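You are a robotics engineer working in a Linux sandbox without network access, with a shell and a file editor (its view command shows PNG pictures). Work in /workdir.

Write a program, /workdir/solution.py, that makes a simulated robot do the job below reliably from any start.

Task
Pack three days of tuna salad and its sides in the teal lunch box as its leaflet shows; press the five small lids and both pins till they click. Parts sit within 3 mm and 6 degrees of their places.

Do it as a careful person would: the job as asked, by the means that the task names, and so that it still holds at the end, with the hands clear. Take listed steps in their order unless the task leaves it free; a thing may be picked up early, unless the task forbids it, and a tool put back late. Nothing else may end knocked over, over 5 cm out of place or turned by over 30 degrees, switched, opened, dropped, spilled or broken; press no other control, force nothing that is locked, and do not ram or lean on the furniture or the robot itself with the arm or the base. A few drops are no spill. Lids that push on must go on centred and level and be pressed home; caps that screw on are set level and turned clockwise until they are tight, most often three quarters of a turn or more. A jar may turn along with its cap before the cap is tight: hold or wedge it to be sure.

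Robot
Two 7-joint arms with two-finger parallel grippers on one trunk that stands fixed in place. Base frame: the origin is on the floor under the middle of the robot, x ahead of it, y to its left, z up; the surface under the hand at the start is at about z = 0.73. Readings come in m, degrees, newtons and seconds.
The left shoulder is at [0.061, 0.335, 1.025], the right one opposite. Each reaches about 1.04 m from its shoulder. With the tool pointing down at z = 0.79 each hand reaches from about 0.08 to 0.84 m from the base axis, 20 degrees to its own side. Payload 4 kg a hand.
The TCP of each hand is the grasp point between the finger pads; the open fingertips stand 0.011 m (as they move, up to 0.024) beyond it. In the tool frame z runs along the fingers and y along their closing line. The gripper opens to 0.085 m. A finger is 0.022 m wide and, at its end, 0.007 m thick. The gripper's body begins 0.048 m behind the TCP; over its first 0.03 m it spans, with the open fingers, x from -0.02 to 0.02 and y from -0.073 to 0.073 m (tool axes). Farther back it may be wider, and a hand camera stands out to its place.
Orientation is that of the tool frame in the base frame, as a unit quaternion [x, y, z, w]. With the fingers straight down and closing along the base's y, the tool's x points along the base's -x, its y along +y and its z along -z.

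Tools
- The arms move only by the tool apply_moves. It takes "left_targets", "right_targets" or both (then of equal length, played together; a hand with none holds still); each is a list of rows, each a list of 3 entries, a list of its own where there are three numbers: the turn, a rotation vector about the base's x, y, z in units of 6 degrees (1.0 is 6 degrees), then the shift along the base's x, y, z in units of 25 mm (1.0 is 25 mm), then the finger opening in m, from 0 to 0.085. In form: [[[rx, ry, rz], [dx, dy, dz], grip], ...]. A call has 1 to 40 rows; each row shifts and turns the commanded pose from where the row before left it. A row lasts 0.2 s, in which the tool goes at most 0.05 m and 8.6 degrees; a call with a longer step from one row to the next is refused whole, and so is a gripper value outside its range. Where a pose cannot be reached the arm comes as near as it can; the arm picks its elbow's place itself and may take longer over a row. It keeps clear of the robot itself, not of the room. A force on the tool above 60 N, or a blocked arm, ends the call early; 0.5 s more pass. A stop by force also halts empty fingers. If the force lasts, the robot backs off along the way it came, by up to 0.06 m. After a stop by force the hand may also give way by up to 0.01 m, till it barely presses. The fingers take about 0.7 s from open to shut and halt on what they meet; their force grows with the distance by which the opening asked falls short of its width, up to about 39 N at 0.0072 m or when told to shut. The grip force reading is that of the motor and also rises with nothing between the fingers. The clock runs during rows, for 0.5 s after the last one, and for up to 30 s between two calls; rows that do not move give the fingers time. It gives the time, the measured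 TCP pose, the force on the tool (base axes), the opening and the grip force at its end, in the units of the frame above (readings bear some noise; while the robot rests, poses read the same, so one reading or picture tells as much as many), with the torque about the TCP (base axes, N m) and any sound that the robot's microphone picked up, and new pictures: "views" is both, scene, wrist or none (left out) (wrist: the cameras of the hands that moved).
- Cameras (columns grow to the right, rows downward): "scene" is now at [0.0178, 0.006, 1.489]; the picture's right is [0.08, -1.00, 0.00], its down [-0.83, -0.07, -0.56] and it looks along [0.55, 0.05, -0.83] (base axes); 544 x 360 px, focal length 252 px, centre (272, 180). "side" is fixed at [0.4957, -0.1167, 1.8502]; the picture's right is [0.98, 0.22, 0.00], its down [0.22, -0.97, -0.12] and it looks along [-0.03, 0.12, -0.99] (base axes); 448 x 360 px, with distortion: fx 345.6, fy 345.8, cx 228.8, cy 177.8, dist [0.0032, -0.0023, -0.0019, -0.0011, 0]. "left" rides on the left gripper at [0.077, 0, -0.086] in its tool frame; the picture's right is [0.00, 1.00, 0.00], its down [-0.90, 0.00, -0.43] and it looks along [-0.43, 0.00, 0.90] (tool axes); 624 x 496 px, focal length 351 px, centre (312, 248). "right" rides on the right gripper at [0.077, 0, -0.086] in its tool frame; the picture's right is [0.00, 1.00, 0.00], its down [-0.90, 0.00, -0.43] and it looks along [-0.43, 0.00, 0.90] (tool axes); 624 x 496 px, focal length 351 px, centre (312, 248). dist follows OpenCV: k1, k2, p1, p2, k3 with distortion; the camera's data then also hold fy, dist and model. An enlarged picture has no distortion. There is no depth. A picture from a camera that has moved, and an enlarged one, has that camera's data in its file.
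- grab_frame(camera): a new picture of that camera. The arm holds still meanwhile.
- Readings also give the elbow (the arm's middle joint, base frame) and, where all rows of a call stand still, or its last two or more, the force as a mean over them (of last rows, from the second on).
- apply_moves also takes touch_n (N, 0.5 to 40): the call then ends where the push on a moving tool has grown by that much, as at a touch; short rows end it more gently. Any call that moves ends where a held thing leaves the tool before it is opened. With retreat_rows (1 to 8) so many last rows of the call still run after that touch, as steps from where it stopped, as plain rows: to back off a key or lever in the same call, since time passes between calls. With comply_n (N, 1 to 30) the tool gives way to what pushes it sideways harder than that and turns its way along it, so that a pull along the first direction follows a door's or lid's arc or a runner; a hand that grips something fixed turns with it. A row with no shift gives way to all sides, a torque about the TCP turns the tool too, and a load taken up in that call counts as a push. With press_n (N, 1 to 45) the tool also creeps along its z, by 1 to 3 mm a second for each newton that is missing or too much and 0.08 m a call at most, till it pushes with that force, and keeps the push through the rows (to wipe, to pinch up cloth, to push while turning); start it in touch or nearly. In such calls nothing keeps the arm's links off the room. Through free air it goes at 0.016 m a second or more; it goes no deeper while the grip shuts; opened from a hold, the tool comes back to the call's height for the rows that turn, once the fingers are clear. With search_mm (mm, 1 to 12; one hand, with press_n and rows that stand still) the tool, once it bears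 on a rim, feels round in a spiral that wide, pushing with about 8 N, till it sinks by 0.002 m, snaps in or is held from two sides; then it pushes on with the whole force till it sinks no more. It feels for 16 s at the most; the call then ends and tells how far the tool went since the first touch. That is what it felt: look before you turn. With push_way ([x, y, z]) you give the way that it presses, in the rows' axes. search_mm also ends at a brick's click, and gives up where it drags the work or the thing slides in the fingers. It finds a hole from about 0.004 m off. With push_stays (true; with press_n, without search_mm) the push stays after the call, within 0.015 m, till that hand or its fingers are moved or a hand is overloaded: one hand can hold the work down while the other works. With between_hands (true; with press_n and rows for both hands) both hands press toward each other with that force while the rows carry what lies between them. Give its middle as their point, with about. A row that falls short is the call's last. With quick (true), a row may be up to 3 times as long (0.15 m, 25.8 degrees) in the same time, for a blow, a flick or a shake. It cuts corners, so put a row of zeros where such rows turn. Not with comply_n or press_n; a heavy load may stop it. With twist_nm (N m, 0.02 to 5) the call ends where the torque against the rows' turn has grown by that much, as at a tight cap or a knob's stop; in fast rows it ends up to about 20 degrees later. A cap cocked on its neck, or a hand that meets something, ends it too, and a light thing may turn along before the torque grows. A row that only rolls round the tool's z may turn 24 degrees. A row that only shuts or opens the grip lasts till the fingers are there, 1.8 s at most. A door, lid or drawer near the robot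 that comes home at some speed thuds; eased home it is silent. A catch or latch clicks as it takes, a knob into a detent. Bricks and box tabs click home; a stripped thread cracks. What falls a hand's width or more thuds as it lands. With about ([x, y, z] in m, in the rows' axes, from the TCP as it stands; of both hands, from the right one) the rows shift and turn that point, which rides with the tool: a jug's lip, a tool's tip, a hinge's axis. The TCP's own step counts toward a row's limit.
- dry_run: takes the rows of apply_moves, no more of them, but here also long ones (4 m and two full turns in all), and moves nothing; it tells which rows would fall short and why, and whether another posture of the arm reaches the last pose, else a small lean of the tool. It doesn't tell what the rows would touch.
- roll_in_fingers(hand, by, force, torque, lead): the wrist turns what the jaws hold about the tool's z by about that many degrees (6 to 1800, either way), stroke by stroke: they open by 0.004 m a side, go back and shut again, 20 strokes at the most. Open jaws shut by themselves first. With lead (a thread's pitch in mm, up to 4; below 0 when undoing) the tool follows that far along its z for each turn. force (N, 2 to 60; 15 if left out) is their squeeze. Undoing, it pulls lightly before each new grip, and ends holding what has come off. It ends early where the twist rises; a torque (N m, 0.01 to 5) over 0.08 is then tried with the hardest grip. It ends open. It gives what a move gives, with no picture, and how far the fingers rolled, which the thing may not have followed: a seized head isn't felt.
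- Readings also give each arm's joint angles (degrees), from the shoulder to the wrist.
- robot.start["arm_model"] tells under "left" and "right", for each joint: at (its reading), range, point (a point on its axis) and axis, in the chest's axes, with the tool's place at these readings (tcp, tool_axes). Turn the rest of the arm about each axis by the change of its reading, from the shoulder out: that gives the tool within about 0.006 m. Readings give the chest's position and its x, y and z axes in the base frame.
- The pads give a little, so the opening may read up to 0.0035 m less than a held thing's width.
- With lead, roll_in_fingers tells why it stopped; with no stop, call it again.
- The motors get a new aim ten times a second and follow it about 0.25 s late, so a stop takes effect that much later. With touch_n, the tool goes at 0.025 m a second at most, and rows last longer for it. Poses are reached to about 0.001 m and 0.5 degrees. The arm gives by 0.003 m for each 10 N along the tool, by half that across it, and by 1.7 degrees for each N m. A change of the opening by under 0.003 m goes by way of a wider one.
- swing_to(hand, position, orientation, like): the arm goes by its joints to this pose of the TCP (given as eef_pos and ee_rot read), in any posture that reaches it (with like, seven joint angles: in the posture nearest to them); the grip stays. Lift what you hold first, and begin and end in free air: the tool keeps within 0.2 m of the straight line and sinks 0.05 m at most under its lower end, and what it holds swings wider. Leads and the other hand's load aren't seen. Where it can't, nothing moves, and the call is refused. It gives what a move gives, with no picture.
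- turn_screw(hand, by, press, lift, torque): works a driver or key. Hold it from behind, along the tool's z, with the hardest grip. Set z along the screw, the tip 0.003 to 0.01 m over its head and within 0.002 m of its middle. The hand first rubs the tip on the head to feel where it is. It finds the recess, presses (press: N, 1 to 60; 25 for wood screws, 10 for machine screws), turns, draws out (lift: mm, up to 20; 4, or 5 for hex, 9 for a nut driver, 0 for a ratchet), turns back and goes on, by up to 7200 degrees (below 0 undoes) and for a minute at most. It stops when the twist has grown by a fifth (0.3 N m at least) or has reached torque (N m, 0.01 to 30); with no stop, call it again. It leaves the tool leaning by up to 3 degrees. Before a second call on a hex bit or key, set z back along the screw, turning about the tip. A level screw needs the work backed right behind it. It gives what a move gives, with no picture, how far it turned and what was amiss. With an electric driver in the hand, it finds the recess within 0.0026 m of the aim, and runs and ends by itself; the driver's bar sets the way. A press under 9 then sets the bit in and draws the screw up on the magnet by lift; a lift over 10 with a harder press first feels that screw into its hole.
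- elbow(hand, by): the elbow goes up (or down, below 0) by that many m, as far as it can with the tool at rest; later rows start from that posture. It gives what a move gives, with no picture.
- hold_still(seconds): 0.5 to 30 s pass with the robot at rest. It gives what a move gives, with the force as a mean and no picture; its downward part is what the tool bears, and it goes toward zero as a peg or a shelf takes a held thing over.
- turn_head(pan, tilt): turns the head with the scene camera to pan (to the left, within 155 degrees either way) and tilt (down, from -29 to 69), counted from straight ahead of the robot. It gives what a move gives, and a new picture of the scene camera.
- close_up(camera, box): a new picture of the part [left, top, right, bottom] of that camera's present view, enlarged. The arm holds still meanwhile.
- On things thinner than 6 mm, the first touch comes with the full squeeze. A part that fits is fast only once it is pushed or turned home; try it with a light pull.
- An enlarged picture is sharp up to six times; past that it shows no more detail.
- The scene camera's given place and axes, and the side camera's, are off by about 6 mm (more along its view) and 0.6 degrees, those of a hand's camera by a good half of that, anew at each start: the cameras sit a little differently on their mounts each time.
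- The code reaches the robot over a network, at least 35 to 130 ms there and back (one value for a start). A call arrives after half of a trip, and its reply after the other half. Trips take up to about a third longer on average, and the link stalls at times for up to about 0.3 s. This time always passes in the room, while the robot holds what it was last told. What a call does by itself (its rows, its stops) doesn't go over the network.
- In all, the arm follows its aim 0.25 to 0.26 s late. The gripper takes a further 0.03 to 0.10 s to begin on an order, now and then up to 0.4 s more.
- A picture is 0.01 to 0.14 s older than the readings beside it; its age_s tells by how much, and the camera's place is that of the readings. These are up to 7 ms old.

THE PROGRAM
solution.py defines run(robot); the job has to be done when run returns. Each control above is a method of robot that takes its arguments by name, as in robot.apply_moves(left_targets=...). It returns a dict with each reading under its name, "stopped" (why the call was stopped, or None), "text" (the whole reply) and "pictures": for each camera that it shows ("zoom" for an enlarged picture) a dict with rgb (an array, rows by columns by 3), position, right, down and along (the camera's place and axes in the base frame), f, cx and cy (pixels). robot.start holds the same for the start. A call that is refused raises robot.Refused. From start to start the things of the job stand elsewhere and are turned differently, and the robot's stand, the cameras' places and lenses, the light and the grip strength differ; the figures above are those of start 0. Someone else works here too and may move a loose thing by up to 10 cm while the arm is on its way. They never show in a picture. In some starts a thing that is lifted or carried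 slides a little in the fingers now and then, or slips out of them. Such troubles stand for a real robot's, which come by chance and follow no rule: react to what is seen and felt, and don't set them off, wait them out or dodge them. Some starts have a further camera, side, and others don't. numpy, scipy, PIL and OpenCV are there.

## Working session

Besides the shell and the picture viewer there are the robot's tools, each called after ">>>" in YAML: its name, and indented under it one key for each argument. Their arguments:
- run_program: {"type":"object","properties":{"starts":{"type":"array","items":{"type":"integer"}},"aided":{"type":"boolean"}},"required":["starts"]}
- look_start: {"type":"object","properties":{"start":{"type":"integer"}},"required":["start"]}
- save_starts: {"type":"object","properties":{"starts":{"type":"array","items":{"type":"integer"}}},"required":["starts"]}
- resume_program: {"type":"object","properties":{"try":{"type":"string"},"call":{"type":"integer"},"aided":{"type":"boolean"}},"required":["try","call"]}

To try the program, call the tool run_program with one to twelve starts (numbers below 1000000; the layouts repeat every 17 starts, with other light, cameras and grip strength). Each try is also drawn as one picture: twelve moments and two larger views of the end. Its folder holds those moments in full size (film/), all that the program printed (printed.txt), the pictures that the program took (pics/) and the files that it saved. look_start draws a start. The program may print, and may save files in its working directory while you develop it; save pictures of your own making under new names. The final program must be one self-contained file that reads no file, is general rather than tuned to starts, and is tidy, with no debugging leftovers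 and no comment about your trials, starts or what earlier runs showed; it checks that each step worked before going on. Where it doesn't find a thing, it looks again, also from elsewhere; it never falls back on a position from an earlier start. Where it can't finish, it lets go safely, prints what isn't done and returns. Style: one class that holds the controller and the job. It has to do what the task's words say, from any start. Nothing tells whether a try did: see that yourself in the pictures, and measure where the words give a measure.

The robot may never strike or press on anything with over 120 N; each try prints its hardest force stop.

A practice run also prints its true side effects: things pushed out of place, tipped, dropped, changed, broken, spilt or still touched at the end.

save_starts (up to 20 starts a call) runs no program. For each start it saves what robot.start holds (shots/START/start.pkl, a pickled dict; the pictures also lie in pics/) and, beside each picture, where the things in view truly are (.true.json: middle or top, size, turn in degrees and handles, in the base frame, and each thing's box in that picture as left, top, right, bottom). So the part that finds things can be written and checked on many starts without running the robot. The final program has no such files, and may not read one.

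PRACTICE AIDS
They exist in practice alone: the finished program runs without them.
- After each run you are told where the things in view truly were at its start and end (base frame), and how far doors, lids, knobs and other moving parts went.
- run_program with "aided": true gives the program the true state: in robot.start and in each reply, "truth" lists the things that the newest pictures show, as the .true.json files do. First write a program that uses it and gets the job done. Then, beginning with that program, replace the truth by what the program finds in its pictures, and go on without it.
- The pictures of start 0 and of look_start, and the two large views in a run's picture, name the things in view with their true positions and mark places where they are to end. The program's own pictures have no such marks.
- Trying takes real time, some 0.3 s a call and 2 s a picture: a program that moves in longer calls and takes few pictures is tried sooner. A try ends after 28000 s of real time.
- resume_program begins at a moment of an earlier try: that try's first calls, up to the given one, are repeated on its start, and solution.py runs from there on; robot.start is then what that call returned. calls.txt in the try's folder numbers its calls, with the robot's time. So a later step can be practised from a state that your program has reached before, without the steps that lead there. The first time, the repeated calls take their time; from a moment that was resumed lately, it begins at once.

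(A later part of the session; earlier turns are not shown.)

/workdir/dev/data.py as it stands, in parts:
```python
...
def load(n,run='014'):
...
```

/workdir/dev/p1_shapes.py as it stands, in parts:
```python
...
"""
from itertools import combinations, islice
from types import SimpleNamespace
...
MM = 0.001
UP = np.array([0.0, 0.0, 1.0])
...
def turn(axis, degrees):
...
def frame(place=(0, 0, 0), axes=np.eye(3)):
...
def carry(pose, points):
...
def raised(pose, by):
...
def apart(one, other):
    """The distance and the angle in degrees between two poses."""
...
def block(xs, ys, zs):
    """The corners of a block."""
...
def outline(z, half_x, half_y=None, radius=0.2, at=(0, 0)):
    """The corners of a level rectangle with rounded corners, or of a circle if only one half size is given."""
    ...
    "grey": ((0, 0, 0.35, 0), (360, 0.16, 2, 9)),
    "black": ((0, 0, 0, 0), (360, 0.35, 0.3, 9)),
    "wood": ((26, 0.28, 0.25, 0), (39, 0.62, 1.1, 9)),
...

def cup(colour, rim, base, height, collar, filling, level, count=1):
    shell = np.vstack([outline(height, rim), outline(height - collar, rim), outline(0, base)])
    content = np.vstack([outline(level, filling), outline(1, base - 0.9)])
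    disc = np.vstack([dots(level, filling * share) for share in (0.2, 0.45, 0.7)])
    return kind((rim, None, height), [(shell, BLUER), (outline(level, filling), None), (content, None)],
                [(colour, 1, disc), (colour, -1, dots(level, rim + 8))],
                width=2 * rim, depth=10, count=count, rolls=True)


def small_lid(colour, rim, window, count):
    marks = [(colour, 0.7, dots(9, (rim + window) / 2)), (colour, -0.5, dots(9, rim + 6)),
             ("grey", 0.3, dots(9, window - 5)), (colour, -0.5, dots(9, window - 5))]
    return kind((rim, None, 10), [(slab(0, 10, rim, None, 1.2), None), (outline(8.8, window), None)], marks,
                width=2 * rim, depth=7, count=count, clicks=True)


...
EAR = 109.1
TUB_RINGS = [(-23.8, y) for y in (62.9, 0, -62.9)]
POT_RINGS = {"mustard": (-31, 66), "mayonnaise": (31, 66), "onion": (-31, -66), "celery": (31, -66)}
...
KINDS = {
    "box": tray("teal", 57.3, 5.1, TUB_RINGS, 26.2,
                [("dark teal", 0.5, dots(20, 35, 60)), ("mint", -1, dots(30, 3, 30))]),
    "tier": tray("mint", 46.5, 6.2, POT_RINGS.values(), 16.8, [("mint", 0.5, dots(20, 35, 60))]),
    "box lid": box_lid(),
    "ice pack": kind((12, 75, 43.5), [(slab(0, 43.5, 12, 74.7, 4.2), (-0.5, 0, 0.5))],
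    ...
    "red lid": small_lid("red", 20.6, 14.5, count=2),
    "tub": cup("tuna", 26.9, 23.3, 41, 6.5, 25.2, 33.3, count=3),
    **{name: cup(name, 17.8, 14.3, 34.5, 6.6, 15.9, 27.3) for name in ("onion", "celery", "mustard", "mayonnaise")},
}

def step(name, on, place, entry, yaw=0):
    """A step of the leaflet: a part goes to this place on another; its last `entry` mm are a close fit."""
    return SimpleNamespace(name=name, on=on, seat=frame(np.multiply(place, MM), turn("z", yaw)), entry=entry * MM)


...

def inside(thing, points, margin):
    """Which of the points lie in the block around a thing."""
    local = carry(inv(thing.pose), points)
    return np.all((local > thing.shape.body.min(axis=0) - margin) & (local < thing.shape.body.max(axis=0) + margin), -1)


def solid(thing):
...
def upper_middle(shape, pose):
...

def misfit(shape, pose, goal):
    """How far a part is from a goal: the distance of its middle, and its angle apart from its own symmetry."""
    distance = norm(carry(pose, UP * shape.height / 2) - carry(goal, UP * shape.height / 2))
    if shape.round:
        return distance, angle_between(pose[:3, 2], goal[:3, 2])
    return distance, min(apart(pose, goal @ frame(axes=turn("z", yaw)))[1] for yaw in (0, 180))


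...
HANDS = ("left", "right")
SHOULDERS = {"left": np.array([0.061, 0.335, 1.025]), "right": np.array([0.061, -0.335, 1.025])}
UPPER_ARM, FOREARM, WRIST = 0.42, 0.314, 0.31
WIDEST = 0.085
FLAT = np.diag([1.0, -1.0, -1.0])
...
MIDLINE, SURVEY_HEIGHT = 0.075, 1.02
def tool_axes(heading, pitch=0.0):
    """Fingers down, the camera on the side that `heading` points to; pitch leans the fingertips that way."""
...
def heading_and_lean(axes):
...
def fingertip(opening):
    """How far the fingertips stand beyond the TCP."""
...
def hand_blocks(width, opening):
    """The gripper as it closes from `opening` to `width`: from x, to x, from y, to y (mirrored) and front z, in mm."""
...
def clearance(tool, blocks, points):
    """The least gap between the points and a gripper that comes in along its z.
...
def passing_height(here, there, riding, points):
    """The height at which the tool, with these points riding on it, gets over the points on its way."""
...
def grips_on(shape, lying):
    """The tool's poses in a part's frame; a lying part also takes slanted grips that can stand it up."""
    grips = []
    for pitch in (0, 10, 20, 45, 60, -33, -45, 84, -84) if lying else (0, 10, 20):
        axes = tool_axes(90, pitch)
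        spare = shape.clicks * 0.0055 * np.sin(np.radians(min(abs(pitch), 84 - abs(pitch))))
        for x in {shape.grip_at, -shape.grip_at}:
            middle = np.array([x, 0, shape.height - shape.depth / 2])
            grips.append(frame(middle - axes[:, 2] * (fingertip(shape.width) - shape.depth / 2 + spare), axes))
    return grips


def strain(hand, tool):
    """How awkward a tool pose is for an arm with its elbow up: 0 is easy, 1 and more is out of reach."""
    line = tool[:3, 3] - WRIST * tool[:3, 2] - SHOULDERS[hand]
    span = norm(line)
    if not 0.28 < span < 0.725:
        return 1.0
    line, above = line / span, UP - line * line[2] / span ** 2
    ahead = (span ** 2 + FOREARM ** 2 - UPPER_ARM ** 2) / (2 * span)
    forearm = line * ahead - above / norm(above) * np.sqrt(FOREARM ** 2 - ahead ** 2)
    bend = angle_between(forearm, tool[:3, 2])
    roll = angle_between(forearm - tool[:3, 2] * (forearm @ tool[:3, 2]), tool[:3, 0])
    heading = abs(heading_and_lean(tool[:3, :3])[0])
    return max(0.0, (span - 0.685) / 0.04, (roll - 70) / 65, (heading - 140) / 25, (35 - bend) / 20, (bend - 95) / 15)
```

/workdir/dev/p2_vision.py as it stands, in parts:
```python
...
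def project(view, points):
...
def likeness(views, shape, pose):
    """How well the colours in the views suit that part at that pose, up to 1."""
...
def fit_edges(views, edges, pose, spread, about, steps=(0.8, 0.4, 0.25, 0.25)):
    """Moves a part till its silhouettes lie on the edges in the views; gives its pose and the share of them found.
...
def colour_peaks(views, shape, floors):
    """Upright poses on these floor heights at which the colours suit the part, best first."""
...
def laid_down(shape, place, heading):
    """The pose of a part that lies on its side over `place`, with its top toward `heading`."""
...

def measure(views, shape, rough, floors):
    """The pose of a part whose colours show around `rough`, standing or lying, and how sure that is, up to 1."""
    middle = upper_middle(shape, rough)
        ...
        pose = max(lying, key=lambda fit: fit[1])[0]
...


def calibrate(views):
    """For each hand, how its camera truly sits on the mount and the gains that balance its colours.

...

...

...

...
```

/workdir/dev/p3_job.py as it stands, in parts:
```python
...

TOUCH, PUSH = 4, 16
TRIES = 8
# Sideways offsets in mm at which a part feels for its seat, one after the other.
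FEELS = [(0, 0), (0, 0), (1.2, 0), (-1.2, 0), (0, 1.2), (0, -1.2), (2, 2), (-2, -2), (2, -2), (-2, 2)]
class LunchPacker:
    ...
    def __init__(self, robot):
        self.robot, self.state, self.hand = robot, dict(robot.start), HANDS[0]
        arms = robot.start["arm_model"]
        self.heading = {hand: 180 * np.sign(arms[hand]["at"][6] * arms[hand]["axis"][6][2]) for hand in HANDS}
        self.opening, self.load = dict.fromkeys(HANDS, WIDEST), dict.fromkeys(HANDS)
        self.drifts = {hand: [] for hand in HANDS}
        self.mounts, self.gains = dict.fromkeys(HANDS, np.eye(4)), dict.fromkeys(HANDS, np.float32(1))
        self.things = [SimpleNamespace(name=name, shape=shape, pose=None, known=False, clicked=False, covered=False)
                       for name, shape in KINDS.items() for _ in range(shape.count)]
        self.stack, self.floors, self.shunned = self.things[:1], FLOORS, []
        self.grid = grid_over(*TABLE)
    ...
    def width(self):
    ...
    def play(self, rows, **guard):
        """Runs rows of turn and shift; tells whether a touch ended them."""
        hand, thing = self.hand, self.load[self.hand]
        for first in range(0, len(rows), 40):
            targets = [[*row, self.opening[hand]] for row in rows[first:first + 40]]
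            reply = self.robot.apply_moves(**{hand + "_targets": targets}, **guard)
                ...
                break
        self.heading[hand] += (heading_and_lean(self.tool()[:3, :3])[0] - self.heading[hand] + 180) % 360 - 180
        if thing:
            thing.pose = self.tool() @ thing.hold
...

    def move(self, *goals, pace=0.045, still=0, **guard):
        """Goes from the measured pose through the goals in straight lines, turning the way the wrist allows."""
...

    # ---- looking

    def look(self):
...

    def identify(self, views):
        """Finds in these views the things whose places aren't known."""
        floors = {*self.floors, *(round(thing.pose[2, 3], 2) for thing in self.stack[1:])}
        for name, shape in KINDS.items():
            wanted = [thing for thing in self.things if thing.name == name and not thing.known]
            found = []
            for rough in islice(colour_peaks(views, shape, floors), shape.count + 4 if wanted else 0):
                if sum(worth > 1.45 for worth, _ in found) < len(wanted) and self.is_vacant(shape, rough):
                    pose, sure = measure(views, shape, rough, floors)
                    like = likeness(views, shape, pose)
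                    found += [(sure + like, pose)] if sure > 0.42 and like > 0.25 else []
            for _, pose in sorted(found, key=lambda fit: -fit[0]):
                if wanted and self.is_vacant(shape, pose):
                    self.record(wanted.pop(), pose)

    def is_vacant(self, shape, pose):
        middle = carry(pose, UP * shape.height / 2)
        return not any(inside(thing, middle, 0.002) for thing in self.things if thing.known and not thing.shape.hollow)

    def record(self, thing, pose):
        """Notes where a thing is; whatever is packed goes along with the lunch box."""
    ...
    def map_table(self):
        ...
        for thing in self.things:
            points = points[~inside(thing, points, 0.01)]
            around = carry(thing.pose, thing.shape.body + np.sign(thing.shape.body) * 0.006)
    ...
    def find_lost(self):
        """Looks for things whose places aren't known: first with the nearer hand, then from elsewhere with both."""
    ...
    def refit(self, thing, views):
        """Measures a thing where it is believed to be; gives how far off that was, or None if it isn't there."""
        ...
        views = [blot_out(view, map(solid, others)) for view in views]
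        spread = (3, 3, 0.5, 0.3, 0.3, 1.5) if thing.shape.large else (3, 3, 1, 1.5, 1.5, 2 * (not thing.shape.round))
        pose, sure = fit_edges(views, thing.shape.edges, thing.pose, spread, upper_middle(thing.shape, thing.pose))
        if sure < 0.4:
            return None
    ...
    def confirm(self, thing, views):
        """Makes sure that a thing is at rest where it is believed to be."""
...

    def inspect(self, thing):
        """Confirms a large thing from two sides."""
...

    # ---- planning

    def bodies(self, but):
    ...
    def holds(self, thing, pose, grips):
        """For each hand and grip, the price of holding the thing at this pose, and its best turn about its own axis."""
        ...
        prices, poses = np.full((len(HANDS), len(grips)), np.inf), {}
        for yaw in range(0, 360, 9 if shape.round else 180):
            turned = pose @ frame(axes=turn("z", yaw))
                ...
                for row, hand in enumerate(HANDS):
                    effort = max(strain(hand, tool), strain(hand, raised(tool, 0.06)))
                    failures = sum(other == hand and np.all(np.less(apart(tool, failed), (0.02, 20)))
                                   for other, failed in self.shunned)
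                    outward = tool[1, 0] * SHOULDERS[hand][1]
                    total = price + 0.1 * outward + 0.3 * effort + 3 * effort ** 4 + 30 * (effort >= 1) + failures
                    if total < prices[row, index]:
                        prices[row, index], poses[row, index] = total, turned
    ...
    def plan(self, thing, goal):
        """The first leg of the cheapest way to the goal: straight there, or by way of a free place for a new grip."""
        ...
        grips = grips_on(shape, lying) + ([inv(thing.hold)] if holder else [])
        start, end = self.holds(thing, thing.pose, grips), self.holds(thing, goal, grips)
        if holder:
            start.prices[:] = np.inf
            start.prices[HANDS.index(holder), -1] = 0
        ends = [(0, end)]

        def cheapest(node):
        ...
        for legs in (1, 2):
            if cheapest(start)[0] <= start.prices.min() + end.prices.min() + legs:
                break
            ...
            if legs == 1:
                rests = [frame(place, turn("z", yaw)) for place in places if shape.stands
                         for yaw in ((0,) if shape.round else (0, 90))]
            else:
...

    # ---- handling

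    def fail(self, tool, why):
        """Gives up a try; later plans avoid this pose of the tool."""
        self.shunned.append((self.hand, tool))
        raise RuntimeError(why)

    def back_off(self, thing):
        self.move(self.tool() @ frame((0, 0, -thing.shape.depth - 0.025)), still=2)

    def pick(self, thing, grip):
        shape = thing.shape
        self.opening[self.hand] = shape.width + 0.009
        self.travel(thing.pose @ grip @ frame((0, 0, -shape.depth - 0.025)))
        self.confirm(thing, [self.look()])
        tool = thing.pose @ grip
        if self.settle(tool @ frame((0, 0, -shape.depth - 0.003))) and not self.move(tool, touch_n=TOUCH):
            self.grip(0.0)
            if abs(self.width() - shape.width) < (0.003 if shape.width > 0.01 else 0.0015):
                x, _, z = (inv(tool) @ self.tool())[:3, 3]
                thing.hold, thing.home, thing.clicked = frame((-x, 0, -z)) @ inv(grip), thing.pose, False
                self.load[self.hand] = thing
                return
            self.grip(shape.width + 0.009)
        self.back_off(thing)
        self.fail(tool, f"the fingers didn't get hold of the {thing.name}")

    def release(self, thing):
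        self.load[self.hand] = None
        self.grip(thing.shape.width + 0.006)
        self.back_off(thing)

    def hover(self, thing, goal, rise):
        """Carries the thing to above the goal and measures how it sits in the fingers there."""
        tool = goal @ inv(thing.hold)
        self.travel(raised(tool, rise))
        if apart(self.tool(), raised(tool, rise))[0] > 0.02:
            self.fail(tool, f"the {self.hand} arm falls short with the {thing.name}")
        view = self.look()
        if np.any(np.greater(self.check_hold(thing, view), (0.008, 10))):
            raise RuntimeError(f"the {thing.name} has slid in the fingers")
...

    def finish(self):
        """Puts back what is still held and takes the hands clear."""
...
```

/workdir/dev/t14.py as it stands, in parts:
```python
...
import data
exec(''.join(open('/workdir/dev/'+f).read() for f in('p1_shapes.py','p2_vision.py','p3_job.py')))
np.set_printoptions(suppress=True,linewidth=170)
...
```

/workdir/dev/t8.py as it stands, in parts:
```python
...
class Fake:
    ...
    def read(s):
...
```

View /tmp/a.png

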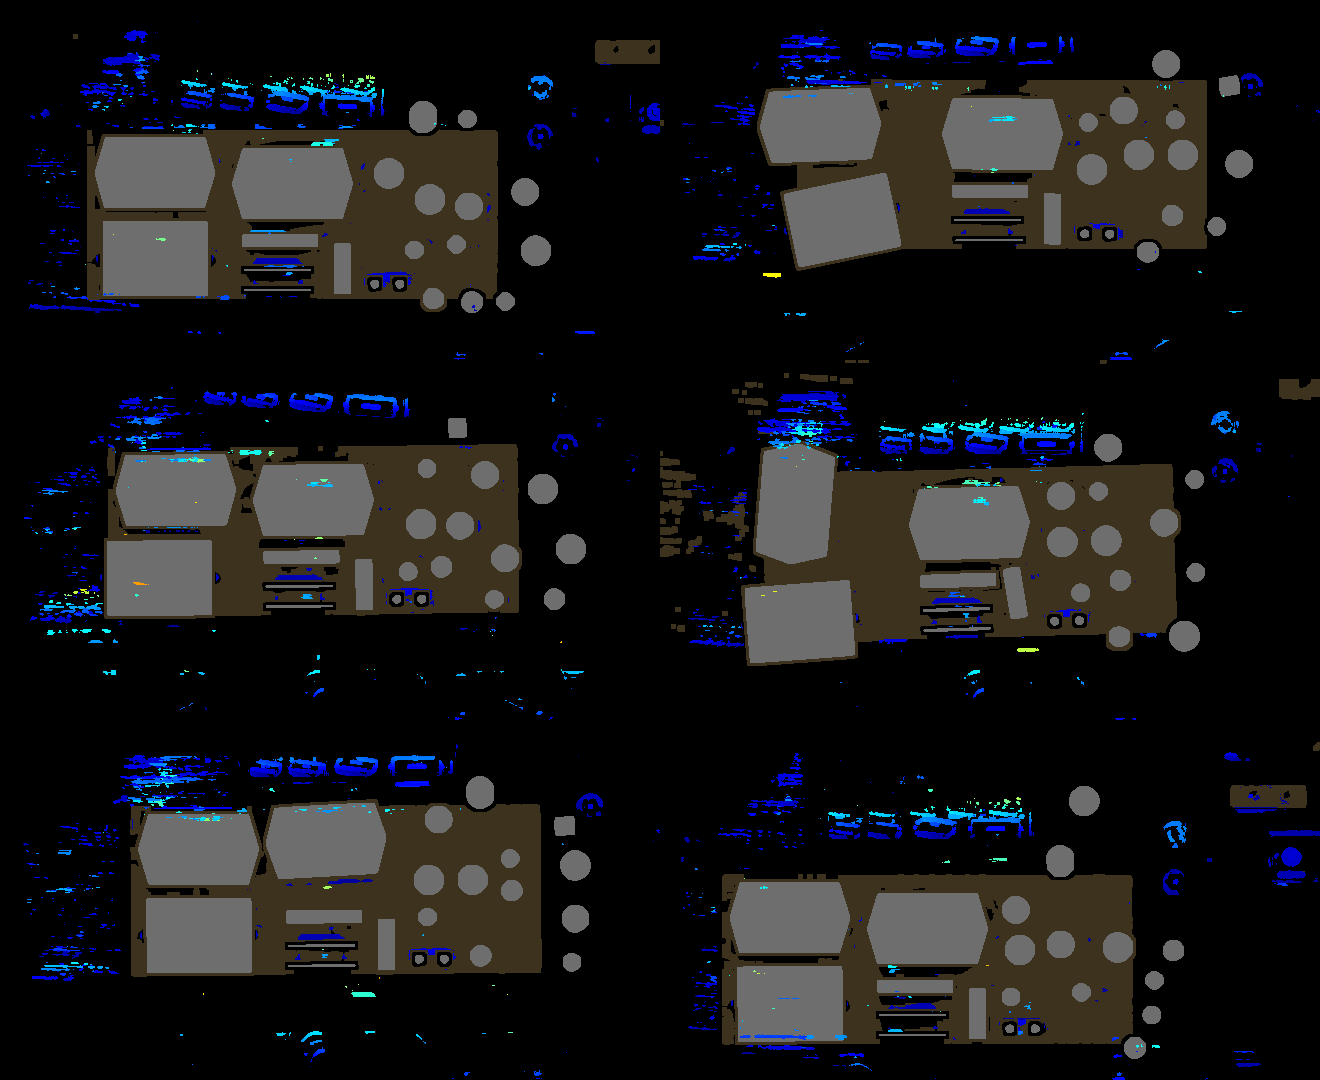

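```bash
cd /workdir/dev; cp p3_job.py /tmp/p3_old.py; python3 - <<'EOF'
def sub(f,*pairs):
    s=open(f).read()
    for a,b in pairs:
        assert s.count(a)==1,(f,a,s.count(a)); s=s.replace(a,b)
    open(f,'w').write(s)
def between(f,a,b,new):
    s=open(f).read(); i=s.index(a); j=s.index(b,i) if b else len(s); open(f,'w').write(s[:i]+new+s[j:])

sub('p1_shapes.py',
 ('"black": ((0, 0, 0, 0), (360, 0.35, 0.3, 9))','"black": ((0, 0, 0, 0), (360, 0.3, 0.42, 9))'),
 ('def cup(colour, rim, base, height, collar, filling, level, count=1):','def cup(colour, rim, base, height, filling, level, depth, count=1):'),
 ('outline(height - collar, rim)','outline(height - 6.5, rim)'),
 ('width=2 * rim, depth=10, count=count, rolls=True','width=2 * rim, depth=depth, count=count, rolls=True'),
 ('width=2 * rim, depth=7,','width=2 * rim, depth=8,'),
 ('cup("tuna", 26.9, 23.3, 41, 6.5, 25.2, 33.3, count=3)','cup("tuna", 26.9, 23.3, 41, 25.2, 33.3, 17, count=3)'),
 ('cup(name, 17.8, 14.3, 34.5, 6.6, 15.9, 27.3)','cup(name, 17.8, 14.3, 34.5, 15.9, 27.3, 14)'),
 ('for pitch in (0, 10, 20, 45, 60, -33, -45, 84, -84) if lying else (0, 10, 20):','for pitch in (0, 10, 20, 33, 45) + (60, -33, -45, 84, -84) * lying:'),
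 ('''        axes = tool_axes(90, pitch)
        spare = shape.clicks * 0.0055 * np.sin(np.radians(min(abs(pitch), 84 - abs(pitch))))
        for x in {shape.grip_at, -shape.grip_at}:
''','''        spare = shape.clicks * 0.0055 * np.sin(np.radians(min(abs(pitch), 84 - abs(pitch))))
        for heading, x in product((90,) if shape.round else (90, -90), {shape.grip_at, -shape.grip_at}):
            axes = tool_axes(heading, pitch)
'''),
 ('from itertools import combinations, islice','from itertools import combinations, islice, product'),
 ('UPPER_ARM, FOREARM, WRIST = 0.42, 0.314, 0.31','UPPER_ARM, FOREARM, WRIST, REACH = 0.42, 0.314, 0.31, 0.715'),
 ('''def strain(hand, tool):''','''def within_reach(hand, tool):
    """The pose, drawn level toward the shoulder as far as the arm's length needs."""
    line = tool[:3, 3] - WRIST * tool[:3, 2] - SHOULDERS[hand]
    excess = max(0.0, 1 - np.sqrt(REACH ** 2 - line[2] ** 2) / norm(line[:2]))
    return frame(-excess * line * (1, 1, 0)) @ tool


def strain(hand, tool):'''),
 ('''def misfit(shape, pose, goal):''','''def facing_like(goal, pose):
    """The goal or, since every part looks the same from both ends, its half turn: whichever is nearer to the pose."""
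    return goal if goal[:2, 0] @ pose[:2, 0] > 0 else goal @ frame(axes=turn("z", 180))


def misfit(shape, pose, goal):'''),
 ('min(apart(pose, goal @ frame(axes=turn("z", yaw)))[1] for yaw in (0, 180))','apart(pose, facing_like(goal, pose))[1]'),
)
between('p1_shapes.py','def step(name','def inside(','''def step(name, on, place, entry, yaw=0, push=0):
    """A step of the leaflet: a part goes to this place on another.

    Its last `entry` mm are a close fit, and it may be pressed home with `push` newtons.
    """
    seat = frame(np.multiply(place, MM), turn("z", yaw))
    return SimpleNamespace(name=name, on=on, seat=seat, entry=entry * MM, push=push)


STEPS = [
    step("ice pack", "box", (37.5, 0, 5), 9),
    *[step("tub", "box", (*ring, 5), 6) for ring in TUB_RINGS],
    *[step("orange lid", "tub", (0, 0, 35), 7, push=16) for _ in TUB_RINGS],
    step("tier", "box", (0, 0, 52), 7, push=10),
    *[step(name, "tier", (*POT_RINGS[name], 6), 5) for name in ("mustard", "mayonnaise")],
    *[step("red lid", name, (0, 0, 28.5), 7, push=16) for name in ("mustard", "mayonnaise")],
    *[step(name, "tier", (*POT_RINGS[name], 6), 5) for name in ("onion", "celery")],
    *[step("divider", "tier", (0, y, 6), 41, yaw=90, push=10) for y in (33, -33)],
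    step("crackers", "tier", (0, 0, 6), 5, yaw=90),
    step("box lid", "tier", (0, 0, 41), 7, push=10),
    *[step("pin", "box", (0, y, 44), 63, push=22) for y in (EAR, -EAR)],
]


''')
between('p2_vision.py','def measure(','def calibrate(','''def showing(views, place):
    """The views in which a place is in the picture and not hidden."""
    return [view for view in views
            if cv2.remap(view.clear, np.float32(project(view, place))[None, None], None, cv2.INTER_NEAREST).any()]


def best_fit(views, shape, guesses, spread, steps=(0.8, 0.4, 0.25, 0.25)):
    return max((fit_edges(views, shape.edges, pose, spread, upper_middle(shape, pose), steps) for pose in guesses),
               key=lambda fit: fit[1])


def measure(views, shape, rough, floors):
    """The pose of a part whose colours show around `rough`, standing or lying, and how sure that is, up to 1."""
    middle = upper_middle(shape, rough)[:3, 3]
    views = [view for view in views if np.all(abs(project(view, middle) - view.centre) < 1.1 * view.f)]
    guesses = [raised(rough, floor - rough[2, 3]) @ frame(axes=turn("z", yaw))
               for floor in floors if abs(floor - rough[2, 3]) < 0.015 for yaw in (0, 180)[:1 + shape.hollow]]
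    spread = (4, 4, 4, 10, 10, 0) if shape.round else (4, 4, 4, 2, 2, 3)
    fits = [best_fit(views, shape, guesses, spread)]
    fits.append(best_fit(views, shape, [fits[0][0]], spread, (0.5, 0.31, 0.25)))
    if shape.rolls and max(sure for _, sure in fits) < 0.6:
        lying = [laid_down(shape, rough[:3, 3], heading) for heading in range(0, 360, 30)]
        pose = best_fit(views, shape, lying, (5, 5, 4, 3, 3, 12), (0.8, 0.5))[0]
        fits.append(best_fit(views, shape, [pose], (2, 2, 2, 3, 3, 4), (0.4, 0.25, 0.25)))
    return max(fits, key=lambda fit: fit[1])


''')
between('p3_job.py','    def move(self','    # ---- looking','''    def move(self, *goals, start=None, pace=0.045, still=0, **guard):
        """Goes from the measured pose through the goals in straight lines, turning the way the wrist allows."""
        here, heading = self.tool() if start is None else start, self.heading[self.hand]
        rows = []
        for goal in goals:
            lean, (goal_heading, goal_lean) = heading_and_lean(here[:3, :3])[1], heading_and_lean(goal[:3, :3])
            swing = np.hypot(goal_heading - heading, np.degrees(norm(goal_lean - lean)))
            shift, axes = (goal - here)[:3, 3], here[:3, :3]
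            count = int(max(norm(shift) / pace, swing / 8)) + 1
            for share in np.arange(1, count + 1) / count:
                after = (turn("z", heading + share * (goal_heading - heading))
                         @ Rotation.from_rotvec(lean + share * (goal_lean - lean)).as_matrix() @ FLAT)
                twist, axes = Rotation.from_matrix(after @ axes.T).as_rotvec(degrees=True), after
                rows.append([(twist / 6).tolist(), (shift / count / 0.025).tolist()])
            rows.append(PAUSE)
            here, heading = goal, goal_heading
        return self.play(rows[:-1] + [PAUSE] * still, **guard)

    def route(self, goal):
        """The way to the goal: up as far as the things in between need, across, and down."""
        here, thing = self.tool(), self.load[self.hand]
        blocks = hand_blocks(self.width(), max(self.width(), self.opening[self.hand]))
        riding = [block([x0, x1], [-y, y], [front]) for x0, x1, _, y, front in blocks]
        riding += [carry(thing.hold, thing.shape.body[::7])] if thing else []
        unforeseen = [*here[:2, 3], self.floors[1] + 0.045]
        around = np.vstack([self.bodies(thing), self.clutter, unforeseen])
        level = min(passing_height(here, goal, np.vstack(riding), around), SURVEY_HEIGHT)

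        def climb(pose):
            rise = level - pose[2, 3]
            top = within_reach(self.hand, raised(pose, rise))
            if rise < 0.003:
                return []
            straight = apart(top, raised(pose, rise))[0] < 0.001
            return [top] if straight else [within_reach(self.hand, raised(pose, min(rise, 0.05))), top]

        return climb(here) + climb(goal)[::-1] + [goal]

    def travel(self, goal):
        for _ in range(2):
            self.move(*self.route(goal), still=2)
            if np.all(np.less(apart(self.tool(), goal), (0.012, 5))):
                return
        self.fail(goal, f"the {self.hand} arm falls short")

    def creep(self, goals, pace):
        """Goes slowly through the goals, guarded by touch; tells whether it touched something.

        From the second goal on it makes up only half of the error that it reads, as the rest is the joints' play.
        """
        start = self.tool()
        for goal in goals:
            if self.move(goal, start=start, pace=pace, touch_n=TOUCH):
                return True
            start = (goal + self.tool()) / 2
        return False

    def grip(self, opening):
        self.opening[self.hand] = opening
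        self.play([PAUSE] * 2)

    def park(self):
        side = np.sign(SHOULDERS[self.hand][1])
        self.travel(frame((0.35, side * 0.55, 1.0), tool_axes(side * 30)))

    def use(self, hand):
        if hand != self.hand:
            self.park()
            self.hand = hand

    def fail(self, tool, why):
        """Gives up a try; later plans avoid this pose of the tool."""
        self.shunned.append((self.hand, tool))
        raise RuntimeError(why)

''')
sub('p3_job.py',
 ('TOUCH, PUSH = 4, 16\n','TOUCH = 4\nPAUSE = [[0, 0, 0], [0, 0, 0]]\n'),
 ('''        for first in range(0, len(rows), 40):
''','''        turned = sum(6 * row[0][2] for row in rows)
        for first in range(0, len(rows), 40):
'''),
)
sub('p3_job.py',('''        turned = sum(6 * row[0][2] for row in rows)
''',''),
 ('''        self.heading[hand] += (heading_and_lean(self.tool()[:3, :3])[0] - self.heading[hand] + 180) % 360 - 180
''',''),
 ('''        arms = robot.start["arm_model"]
        self.heading = {hand: 180 * np.sign(arms[hand]["at"][6] * arms[hand]["axis"][6][2]) for hand in HANDS}
''',''),
 ('''        here, heading = self.tool() if start is None else start, self.heading[self.hand]
        rows = []
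''','''        here, rows = self.tool() if start is None else start, []
        heading = heading_and_lean(here[:3, :3])[0]
        if abs(heading) > 150:
            wrist = self.state[self.hand + "_joint angles"][6] * self.state["arm_model"][self.hand]["axis"][6][2]
            heading = heading % 360 - 360 * (wrist < 0)
'''))
between('p3_job.py','    def identify(self','    def is_vacant','''    def identify(self, views):
        """Finds in these views the things whose places aren't known."""
        floors = {*self.floors, *(round(thing.pose[2, 3], 2) for thing in self.stack[1:])}
        for name, shape in KINDS.items():
            wanted = [thing for thing in self.things if thing.name == name and not thing.known]
            found = []
            for rough in islice(colour_peaks(views, shape, floors), shape.count + 6 if wanted else 0):
                count = len(showing(views, upper_middle(shape, rough)[:3, 3]))
                if sum(worth > 1 for worth, _ in found) < len(wanted) and count > 1 and self.is_vacant(shape, rough):
                    pose, sure = measure(views, shape, rough, floors)
                    like = likeness(views, shape, pose)
                    if sure > 0.48 and like > 0.25:
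                        found.append(((sure + like) * count / (count + 1), pose))
            for _, pose in sorted(found, key=lambda fit: -fit[0]):
                if wanted and self.is_vacant(shape, pose):
                    self.record(wanted.pop(), pose)

''')
sub('p3_job.py',('points = points[~inside(thing, points, 0.01)]','points = points[~inside(thing, np.minimum(points, (1, 1, solid(thing)[:, 2].max())), 0.01)]'),
 ('''        spread = (3, 3, 0.5, 0.3, 0.3, 1.5) if thing.shape.large else (3, 3, 1, 1.5, 1.5, 2 * (not thing.shape.round))
        pose, sure = fit_edges(views, thing.shape.edges, thing.pose, spread, upper_middle(thing.shape, thing.pose))
        if sure < 0.4:''','''        lean = 0.3 if thing.shape.large else 1.5
        pose, sure = best_fit(views, thing.shape, [thing.pose], (3, 3, 0.4, lean, lean, 2))
        if sure < 0.45:'''))
between('p3_job.py','    def inspect(self','    # ---- planning','''    def inspect(self, *things):
        """Confirms things that lie together, from two sides."""
        place = carry(things[0].pose, UP * things[0].shape.height) + (-0.04, 0, 0.09)
        tools = [frame(place + (0, 0.03 * side, 0), tool_axes(50 * side, 10)) for side in (1, -1)]
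        self.use(min(HANDS, key=lambda hand: max(strain(hand, tool) for tool in tools) + 0.5 * (hand != self.hand)))
        self.opening[self.hand], views = WIDEST, []
        for tool in tools:
            self.travel(within_reach(self.hand, tool))
            views.append(self.look())
        for thing in things:
            self.confirm(thing, views)

    def check_hold(self, thing, view):
        """Measures how a thing sits in the fingers; gives how far and by what angle it has slid."""
        before, pads = view.tool @ thing.hold, view.tool @ frame((0, 0, fingertip(view.opening) - 0.003))

        def fit(sag, pitch, spread):
            guess = pads @ frame(axes=turn("y", pitch)) @ inv(pads) @ raised(before, -sag * MM)
            pose, sure = fit_edges([view], thing.shape.edges, guess, spread, view.tool)
            return pose, sure - 0.002 * abs(sag) - 0.002 * abs(pitch)

        fits = [fit(sag, 0, (2, 0.3, 2, 1, 3, 0.5)) for sag in (0, 5, 10, -5)]
        if max(sure for _, sure in fits) < 0.55:
            fits += [fit(sag, pitch, (4, 1, 4, 5, 6, 2)) for sag in (0, 7) for pitch in range(-45, 46, 15)]
        pose, sure = max(fits, key=lambda fit: fit[1])
        thing.hold, thing.firm = inv(view.tool) @ pose, sure > 0.45
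        thing.pose = self.tool() @ thing.hold
        return misfit(thing.shape, pose, before)

''')
sub('p3_job.py',
 ('for yaw in range(0, 360, 9 if shape.round else 180):','for yaw in range(0, 360, 9 if shape.round else 360):'),
 ('''                    outward = tool[1, 0] * SHOULDERS[hand][1]
                    total = price + 0.1 * outward + 0.3 * effort + 3 * effort ** 4 + 30 * (effort >= 1) + failures
                    if total < prices[row, index]:''','''                    total = price + 0.3 * effort + 3 * effort ** 4 + failures
                    if effort < 1 and total < prices[row, index]:'''),
 ('effort = max(strain(hand, tool), strain(hand, raised(tool, 0.06)))','effort = max(strain(hand, tool), strain(hand, tool @ frame((0, 0, -0.045))))'),
 ('np.less(apart(tool, failed), (0.02, 20))','np.less(apart(tool, failed), (0.06, 20))'),
 ('''        start, end = self.holds(thing, thing.pose, grips), self.holds(thing, goal, grips)
        if holder:
            start.prices[:] = np.inf
            start.prices[HANDS.index(holder), -1] = 0
''','''        start, end = (self.holds(thing, pose, grips) for pose in (thing.pose, facing_like(goal, thing.pose)))
        if holder:
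            start.prices[:] = np.inf
            start.prices[HANDS.index(holder), -1] = 0
            end.prices[:, -1] += 5 * (not thing.firm)
'''),
 ('''            if cheapest(start)[0] <= start.prices.min() + end.prices.min() + legs:''','''            if cheapest(start)[0] < start.prices.min() + end.prices.min() + legs:'''),
 ('''rests = [frame(place, turn("z", yaw)) for place in places if shape.stands
                         for yaw in ((0,) if shape.round else (0, 90))]''','''rests = [frame(place, turn("z", yaw)) for place in places if shape.stands
                         for yaw in range(0, 360, 360 if shape.round else 90)]'''),
)
between('p3_job.py','    # ---- handling','    def finish(self)','''    # ---- handling

    def opening_at(self, thing, tool):
        """How wide the fingers open around a thing: by half of the room that is behind them, within bounds."""
        room = clearance(tool, hand_blocks(thing.shape.width, thing.shape.width), self.bodies(thing))
        return thing.shape.width + np.clip(room, 0.004, 0.009)

    def back_off(self, thing):
        self.move(within_reach(self.hand, self.tool() @ frame((0, 0, -thing.shape.depth - 0.025))), still=2)

    def pick(self, thing, grip):
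        shape = thing.shape
        opening = self.opening[self.hand] = self.opening_at(thing, thing.pose @ grip)
        self.travel(thing.pose @ grip @ frame((0, 0, -shape.depth - 0.025)))
        self.confirm(thing, [self.look()])
        tool = thing.pose @ grip
        if not self.creep([tool @ frame((0, 0, -shape.depth - 0.003)), tool], pace=0.004):
            self.grip(0.0)
            if abs(self.width() - shape.width) < (0.003 if shape.width > 0.01 else 0.0015):
                x, _, z = (inv(tool) @ self.tool())[:3, 3]
                thing.hold, thing.home = frame((-x, 0, -z)) @ inv(grip), thing.pose
                self.load[self.hand], thing.firm, thing.clicked = thing, True, False
                return
            self.grip(opening)
        self.back_off(thing)
        self.fail(tool, f"the fingers didn't get hold of the {thing.name}")

    def release(self, thing):
        self.load[self.hand] = None
        self.grip(self.opening_at(thing, self.tool()))
        self.back_off(thing)

    def hover(self, thing, goal, rise):
        """Carries the thing to above the goal and measures how it sits in the fingers there."""
        self.travel(raised(goal @ inv(thing.hold), rise))
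        view, firm = self.look(), thing.firm
        if np.any(np.greater(self.check_hold(thing, view), (0.012, 10))) and thing.firm or firm > thing.firm:
            raise RuntimeError(f"the {thing.name} has slid in the fingers")
        return view

    def set_down(self, thing, goal):
        """Puts the thing on the board, to be gripped anew."""
        self.hover(thing, goal, 0.03)
        tool = goal @ inv(thing.hold)
        self.creep([raised(tool, 0.012), raised(tool, -0.005)], pace=0.002)
        if thing.firm and abs(thing.pose[2, 3] - goal[2, 3]) > 0.006:
            self.fail(tool, f"the {thing.name} didn't come to rest on the board")
        self.release(thing)
        self.confirm(thing, [self.look()])

    def lower(self, thing, goal, step):
        """Lowers the thing into its seat and presses it home; tells whether it got there."""
        tool = goal @ inv(thing.hold)
        self.creep([raised(tool, height) for height in (step.entry + 0.01, step.entry + 0.003, -0.004)], pace=0.002)
        left = thing.pose[2, 3] - goal[2, 3]
        if step.push and left < step.entry - 0.002 and (not thing.clicked if thing.shape.clicks else left > 0.0015):
            self.move(raised(self.tool(), -0.004 - 0.0008 * step.push), pace=0.002, touch_n=step.push)
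            left = thing.pose[2, 3] - goal[2, 3]
        return thing.clicked if thing.shape.clicks else left < 0.0025

    def seat(self, thing, goal, base, step):
        """Puts the thing into its place on the base, which is measured once more from above it."""
        top, place = self.top(), inv(base.pose) @ goal
        rise = max(step.entry, solid(top)[:, 2].max() - goal[2, 3] if top.shape.hollow else 0) + 0.02
        view = self.hover(thing, goal, rise)
        for x, y in FEELS:
            if not thing.shape.large:
                self.confirm(top, [view])
            if base.shape.round:
                self.refit(base, [view])
            goal = frame((x * MM, y * MM, 0)) @ base.pose @ place
            if self.lower(thing, goal, step):
                self.release(thing)
                if thing.clicked:
                    thing.pose = goal
                elif thing.shape.large:
                    self.inspect(thing)
                else:
                    view = self.look()
                    self.refit(top, [view])
                    self.confirm(thing, [view])
                return
            self.move(raised(self.tool(), goal[2, 3] + rise - thing.pose[2, 3]), pace=0.01, still=2)
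            view = self.look()
            self.check_hold(thing, view)
        self.fail(goal @ inv(thing.hold), f"the {thing.name} doesn't go into its place")

    def is_packed(self, thing, base, step):
        """Whether a thing has clicked home or is seen in its place; a near miss gets a second look."""
        if any(self.load.values()) or thing.shape.clicks:
            return thing.clicked and not any(self.load.values())
        off = np.divide(misfit(thing.shape, thing.pose, base.pose @ step.seat), (0.0028, 4)).max()
        if 1 < off < 2 and not thing.shape.large:
            self.inspect(thing, self.top())
            off = np.divide(misfit(thing.shape, thing.pose, base.pose @ step.seat), (0.0028, 4)).max()
        return off <= 1

    def pack(self, step):
        """Does one step of the leaflet, and tries again after a setback."""
        loose = [thing for thing in self.things if thing.name == step.name and thing not in self.stack]
        thing = max(loose, key=lambda thing: thing.pose[1, 3])
        base = next(thing for thing in self.stack if thing.name == step.on and not thing.covered)
        for _ in range(TRIES):
            try:
                self.find_lost()
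                if self.is_packed(thing, base, step):
                    thing.pose, base.covered = facing_like(thing.pose, base.pose @ step.seat), base.shape.round
                    self.stack.append(thing)
                    return
                in_hand = any(self.load.values())
                if thing.shape.large and not in_hand:
                    self.inspect(self.top())
                leg = self.plan(thing, base.pose @ step.seat)
                self.use(leg.hand)
                if not in_hand:
                    thing.pose = leg.start
                    self.pick(thing, leg.grip)
                if leg.final:
                    self.seat(thing, leg.end, base, step)
                else:
                    self.set_down(thing, leg.end)
            except (RuntimeError, self.robot.Refused) as setback:
                print(f"Trying again: {setback}.")
        raise LookupError(f"the {step.name} couldn't be put in its place")

''')
sub('p3_job.py',('''        self.things = [SimpleNamespace(name=name, shape=shape, pose=None, known=False, clicked=False, covered=False)
                       for name, shape in KINDS.items() for _ in range(shape.count)]
''','''        self.things = [SimpleNamespace(name=name, number=number, shape=shape, pose=None, known=False, clicked=False,
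                                       covered=False) for name, shape in KINDS.items() for number in range(shape.count)]
'''))
EOF
python3 - <<'EOF'
from types import SimpleNamespace as S
import numpy as np
a=S(name='a',number=0,pose=np.eye(4)); b=S(name='a',number=1,pose=np.eye(4))
print(a in [b], a in [b,a])
EOF
python3 - <<'EOF'
import pickle
s=pickle.load(open('/workdir/shots/0/start.pkl','rb'))
for h in('left','right'): print(s['arm_model'][h]['at'],s['arm_model'][h]['axis'][6],s['arm_model'][h]['range'],s[h+'_joint angles'])
EOF
```

```text
False True
[5.85, 32.8, -32.41, 71.15, 17.11, 80.72, 143.2] [0.0, 0.0, -1.0] [[-175.0, 175.0], [-126.0, 126.0], [-175.0, 175.0], [2.0, 145.0], [-175.0, 175.0], [-117.0, 117.0], [-175.0, 175.0]] [5.8, 32.8, -32.4, 71.2, 17.1, 80.7, 143.2]
[36.45, 28.38, 64.04, 84.27, -25.51, 83.08, -152.1] [-0.0011, 0.0004, 1.0] [[-175.0, 175.0], [-126.0, 126.0], [-175.0, 175.0], [2.0, 145.0], [-175.0, 175.0], [-117.0, 117.0], [-175.0, 175.0]] [36.4, 28.4, 64.0, 84.3, -25.5, 83.1, -152.1]
```

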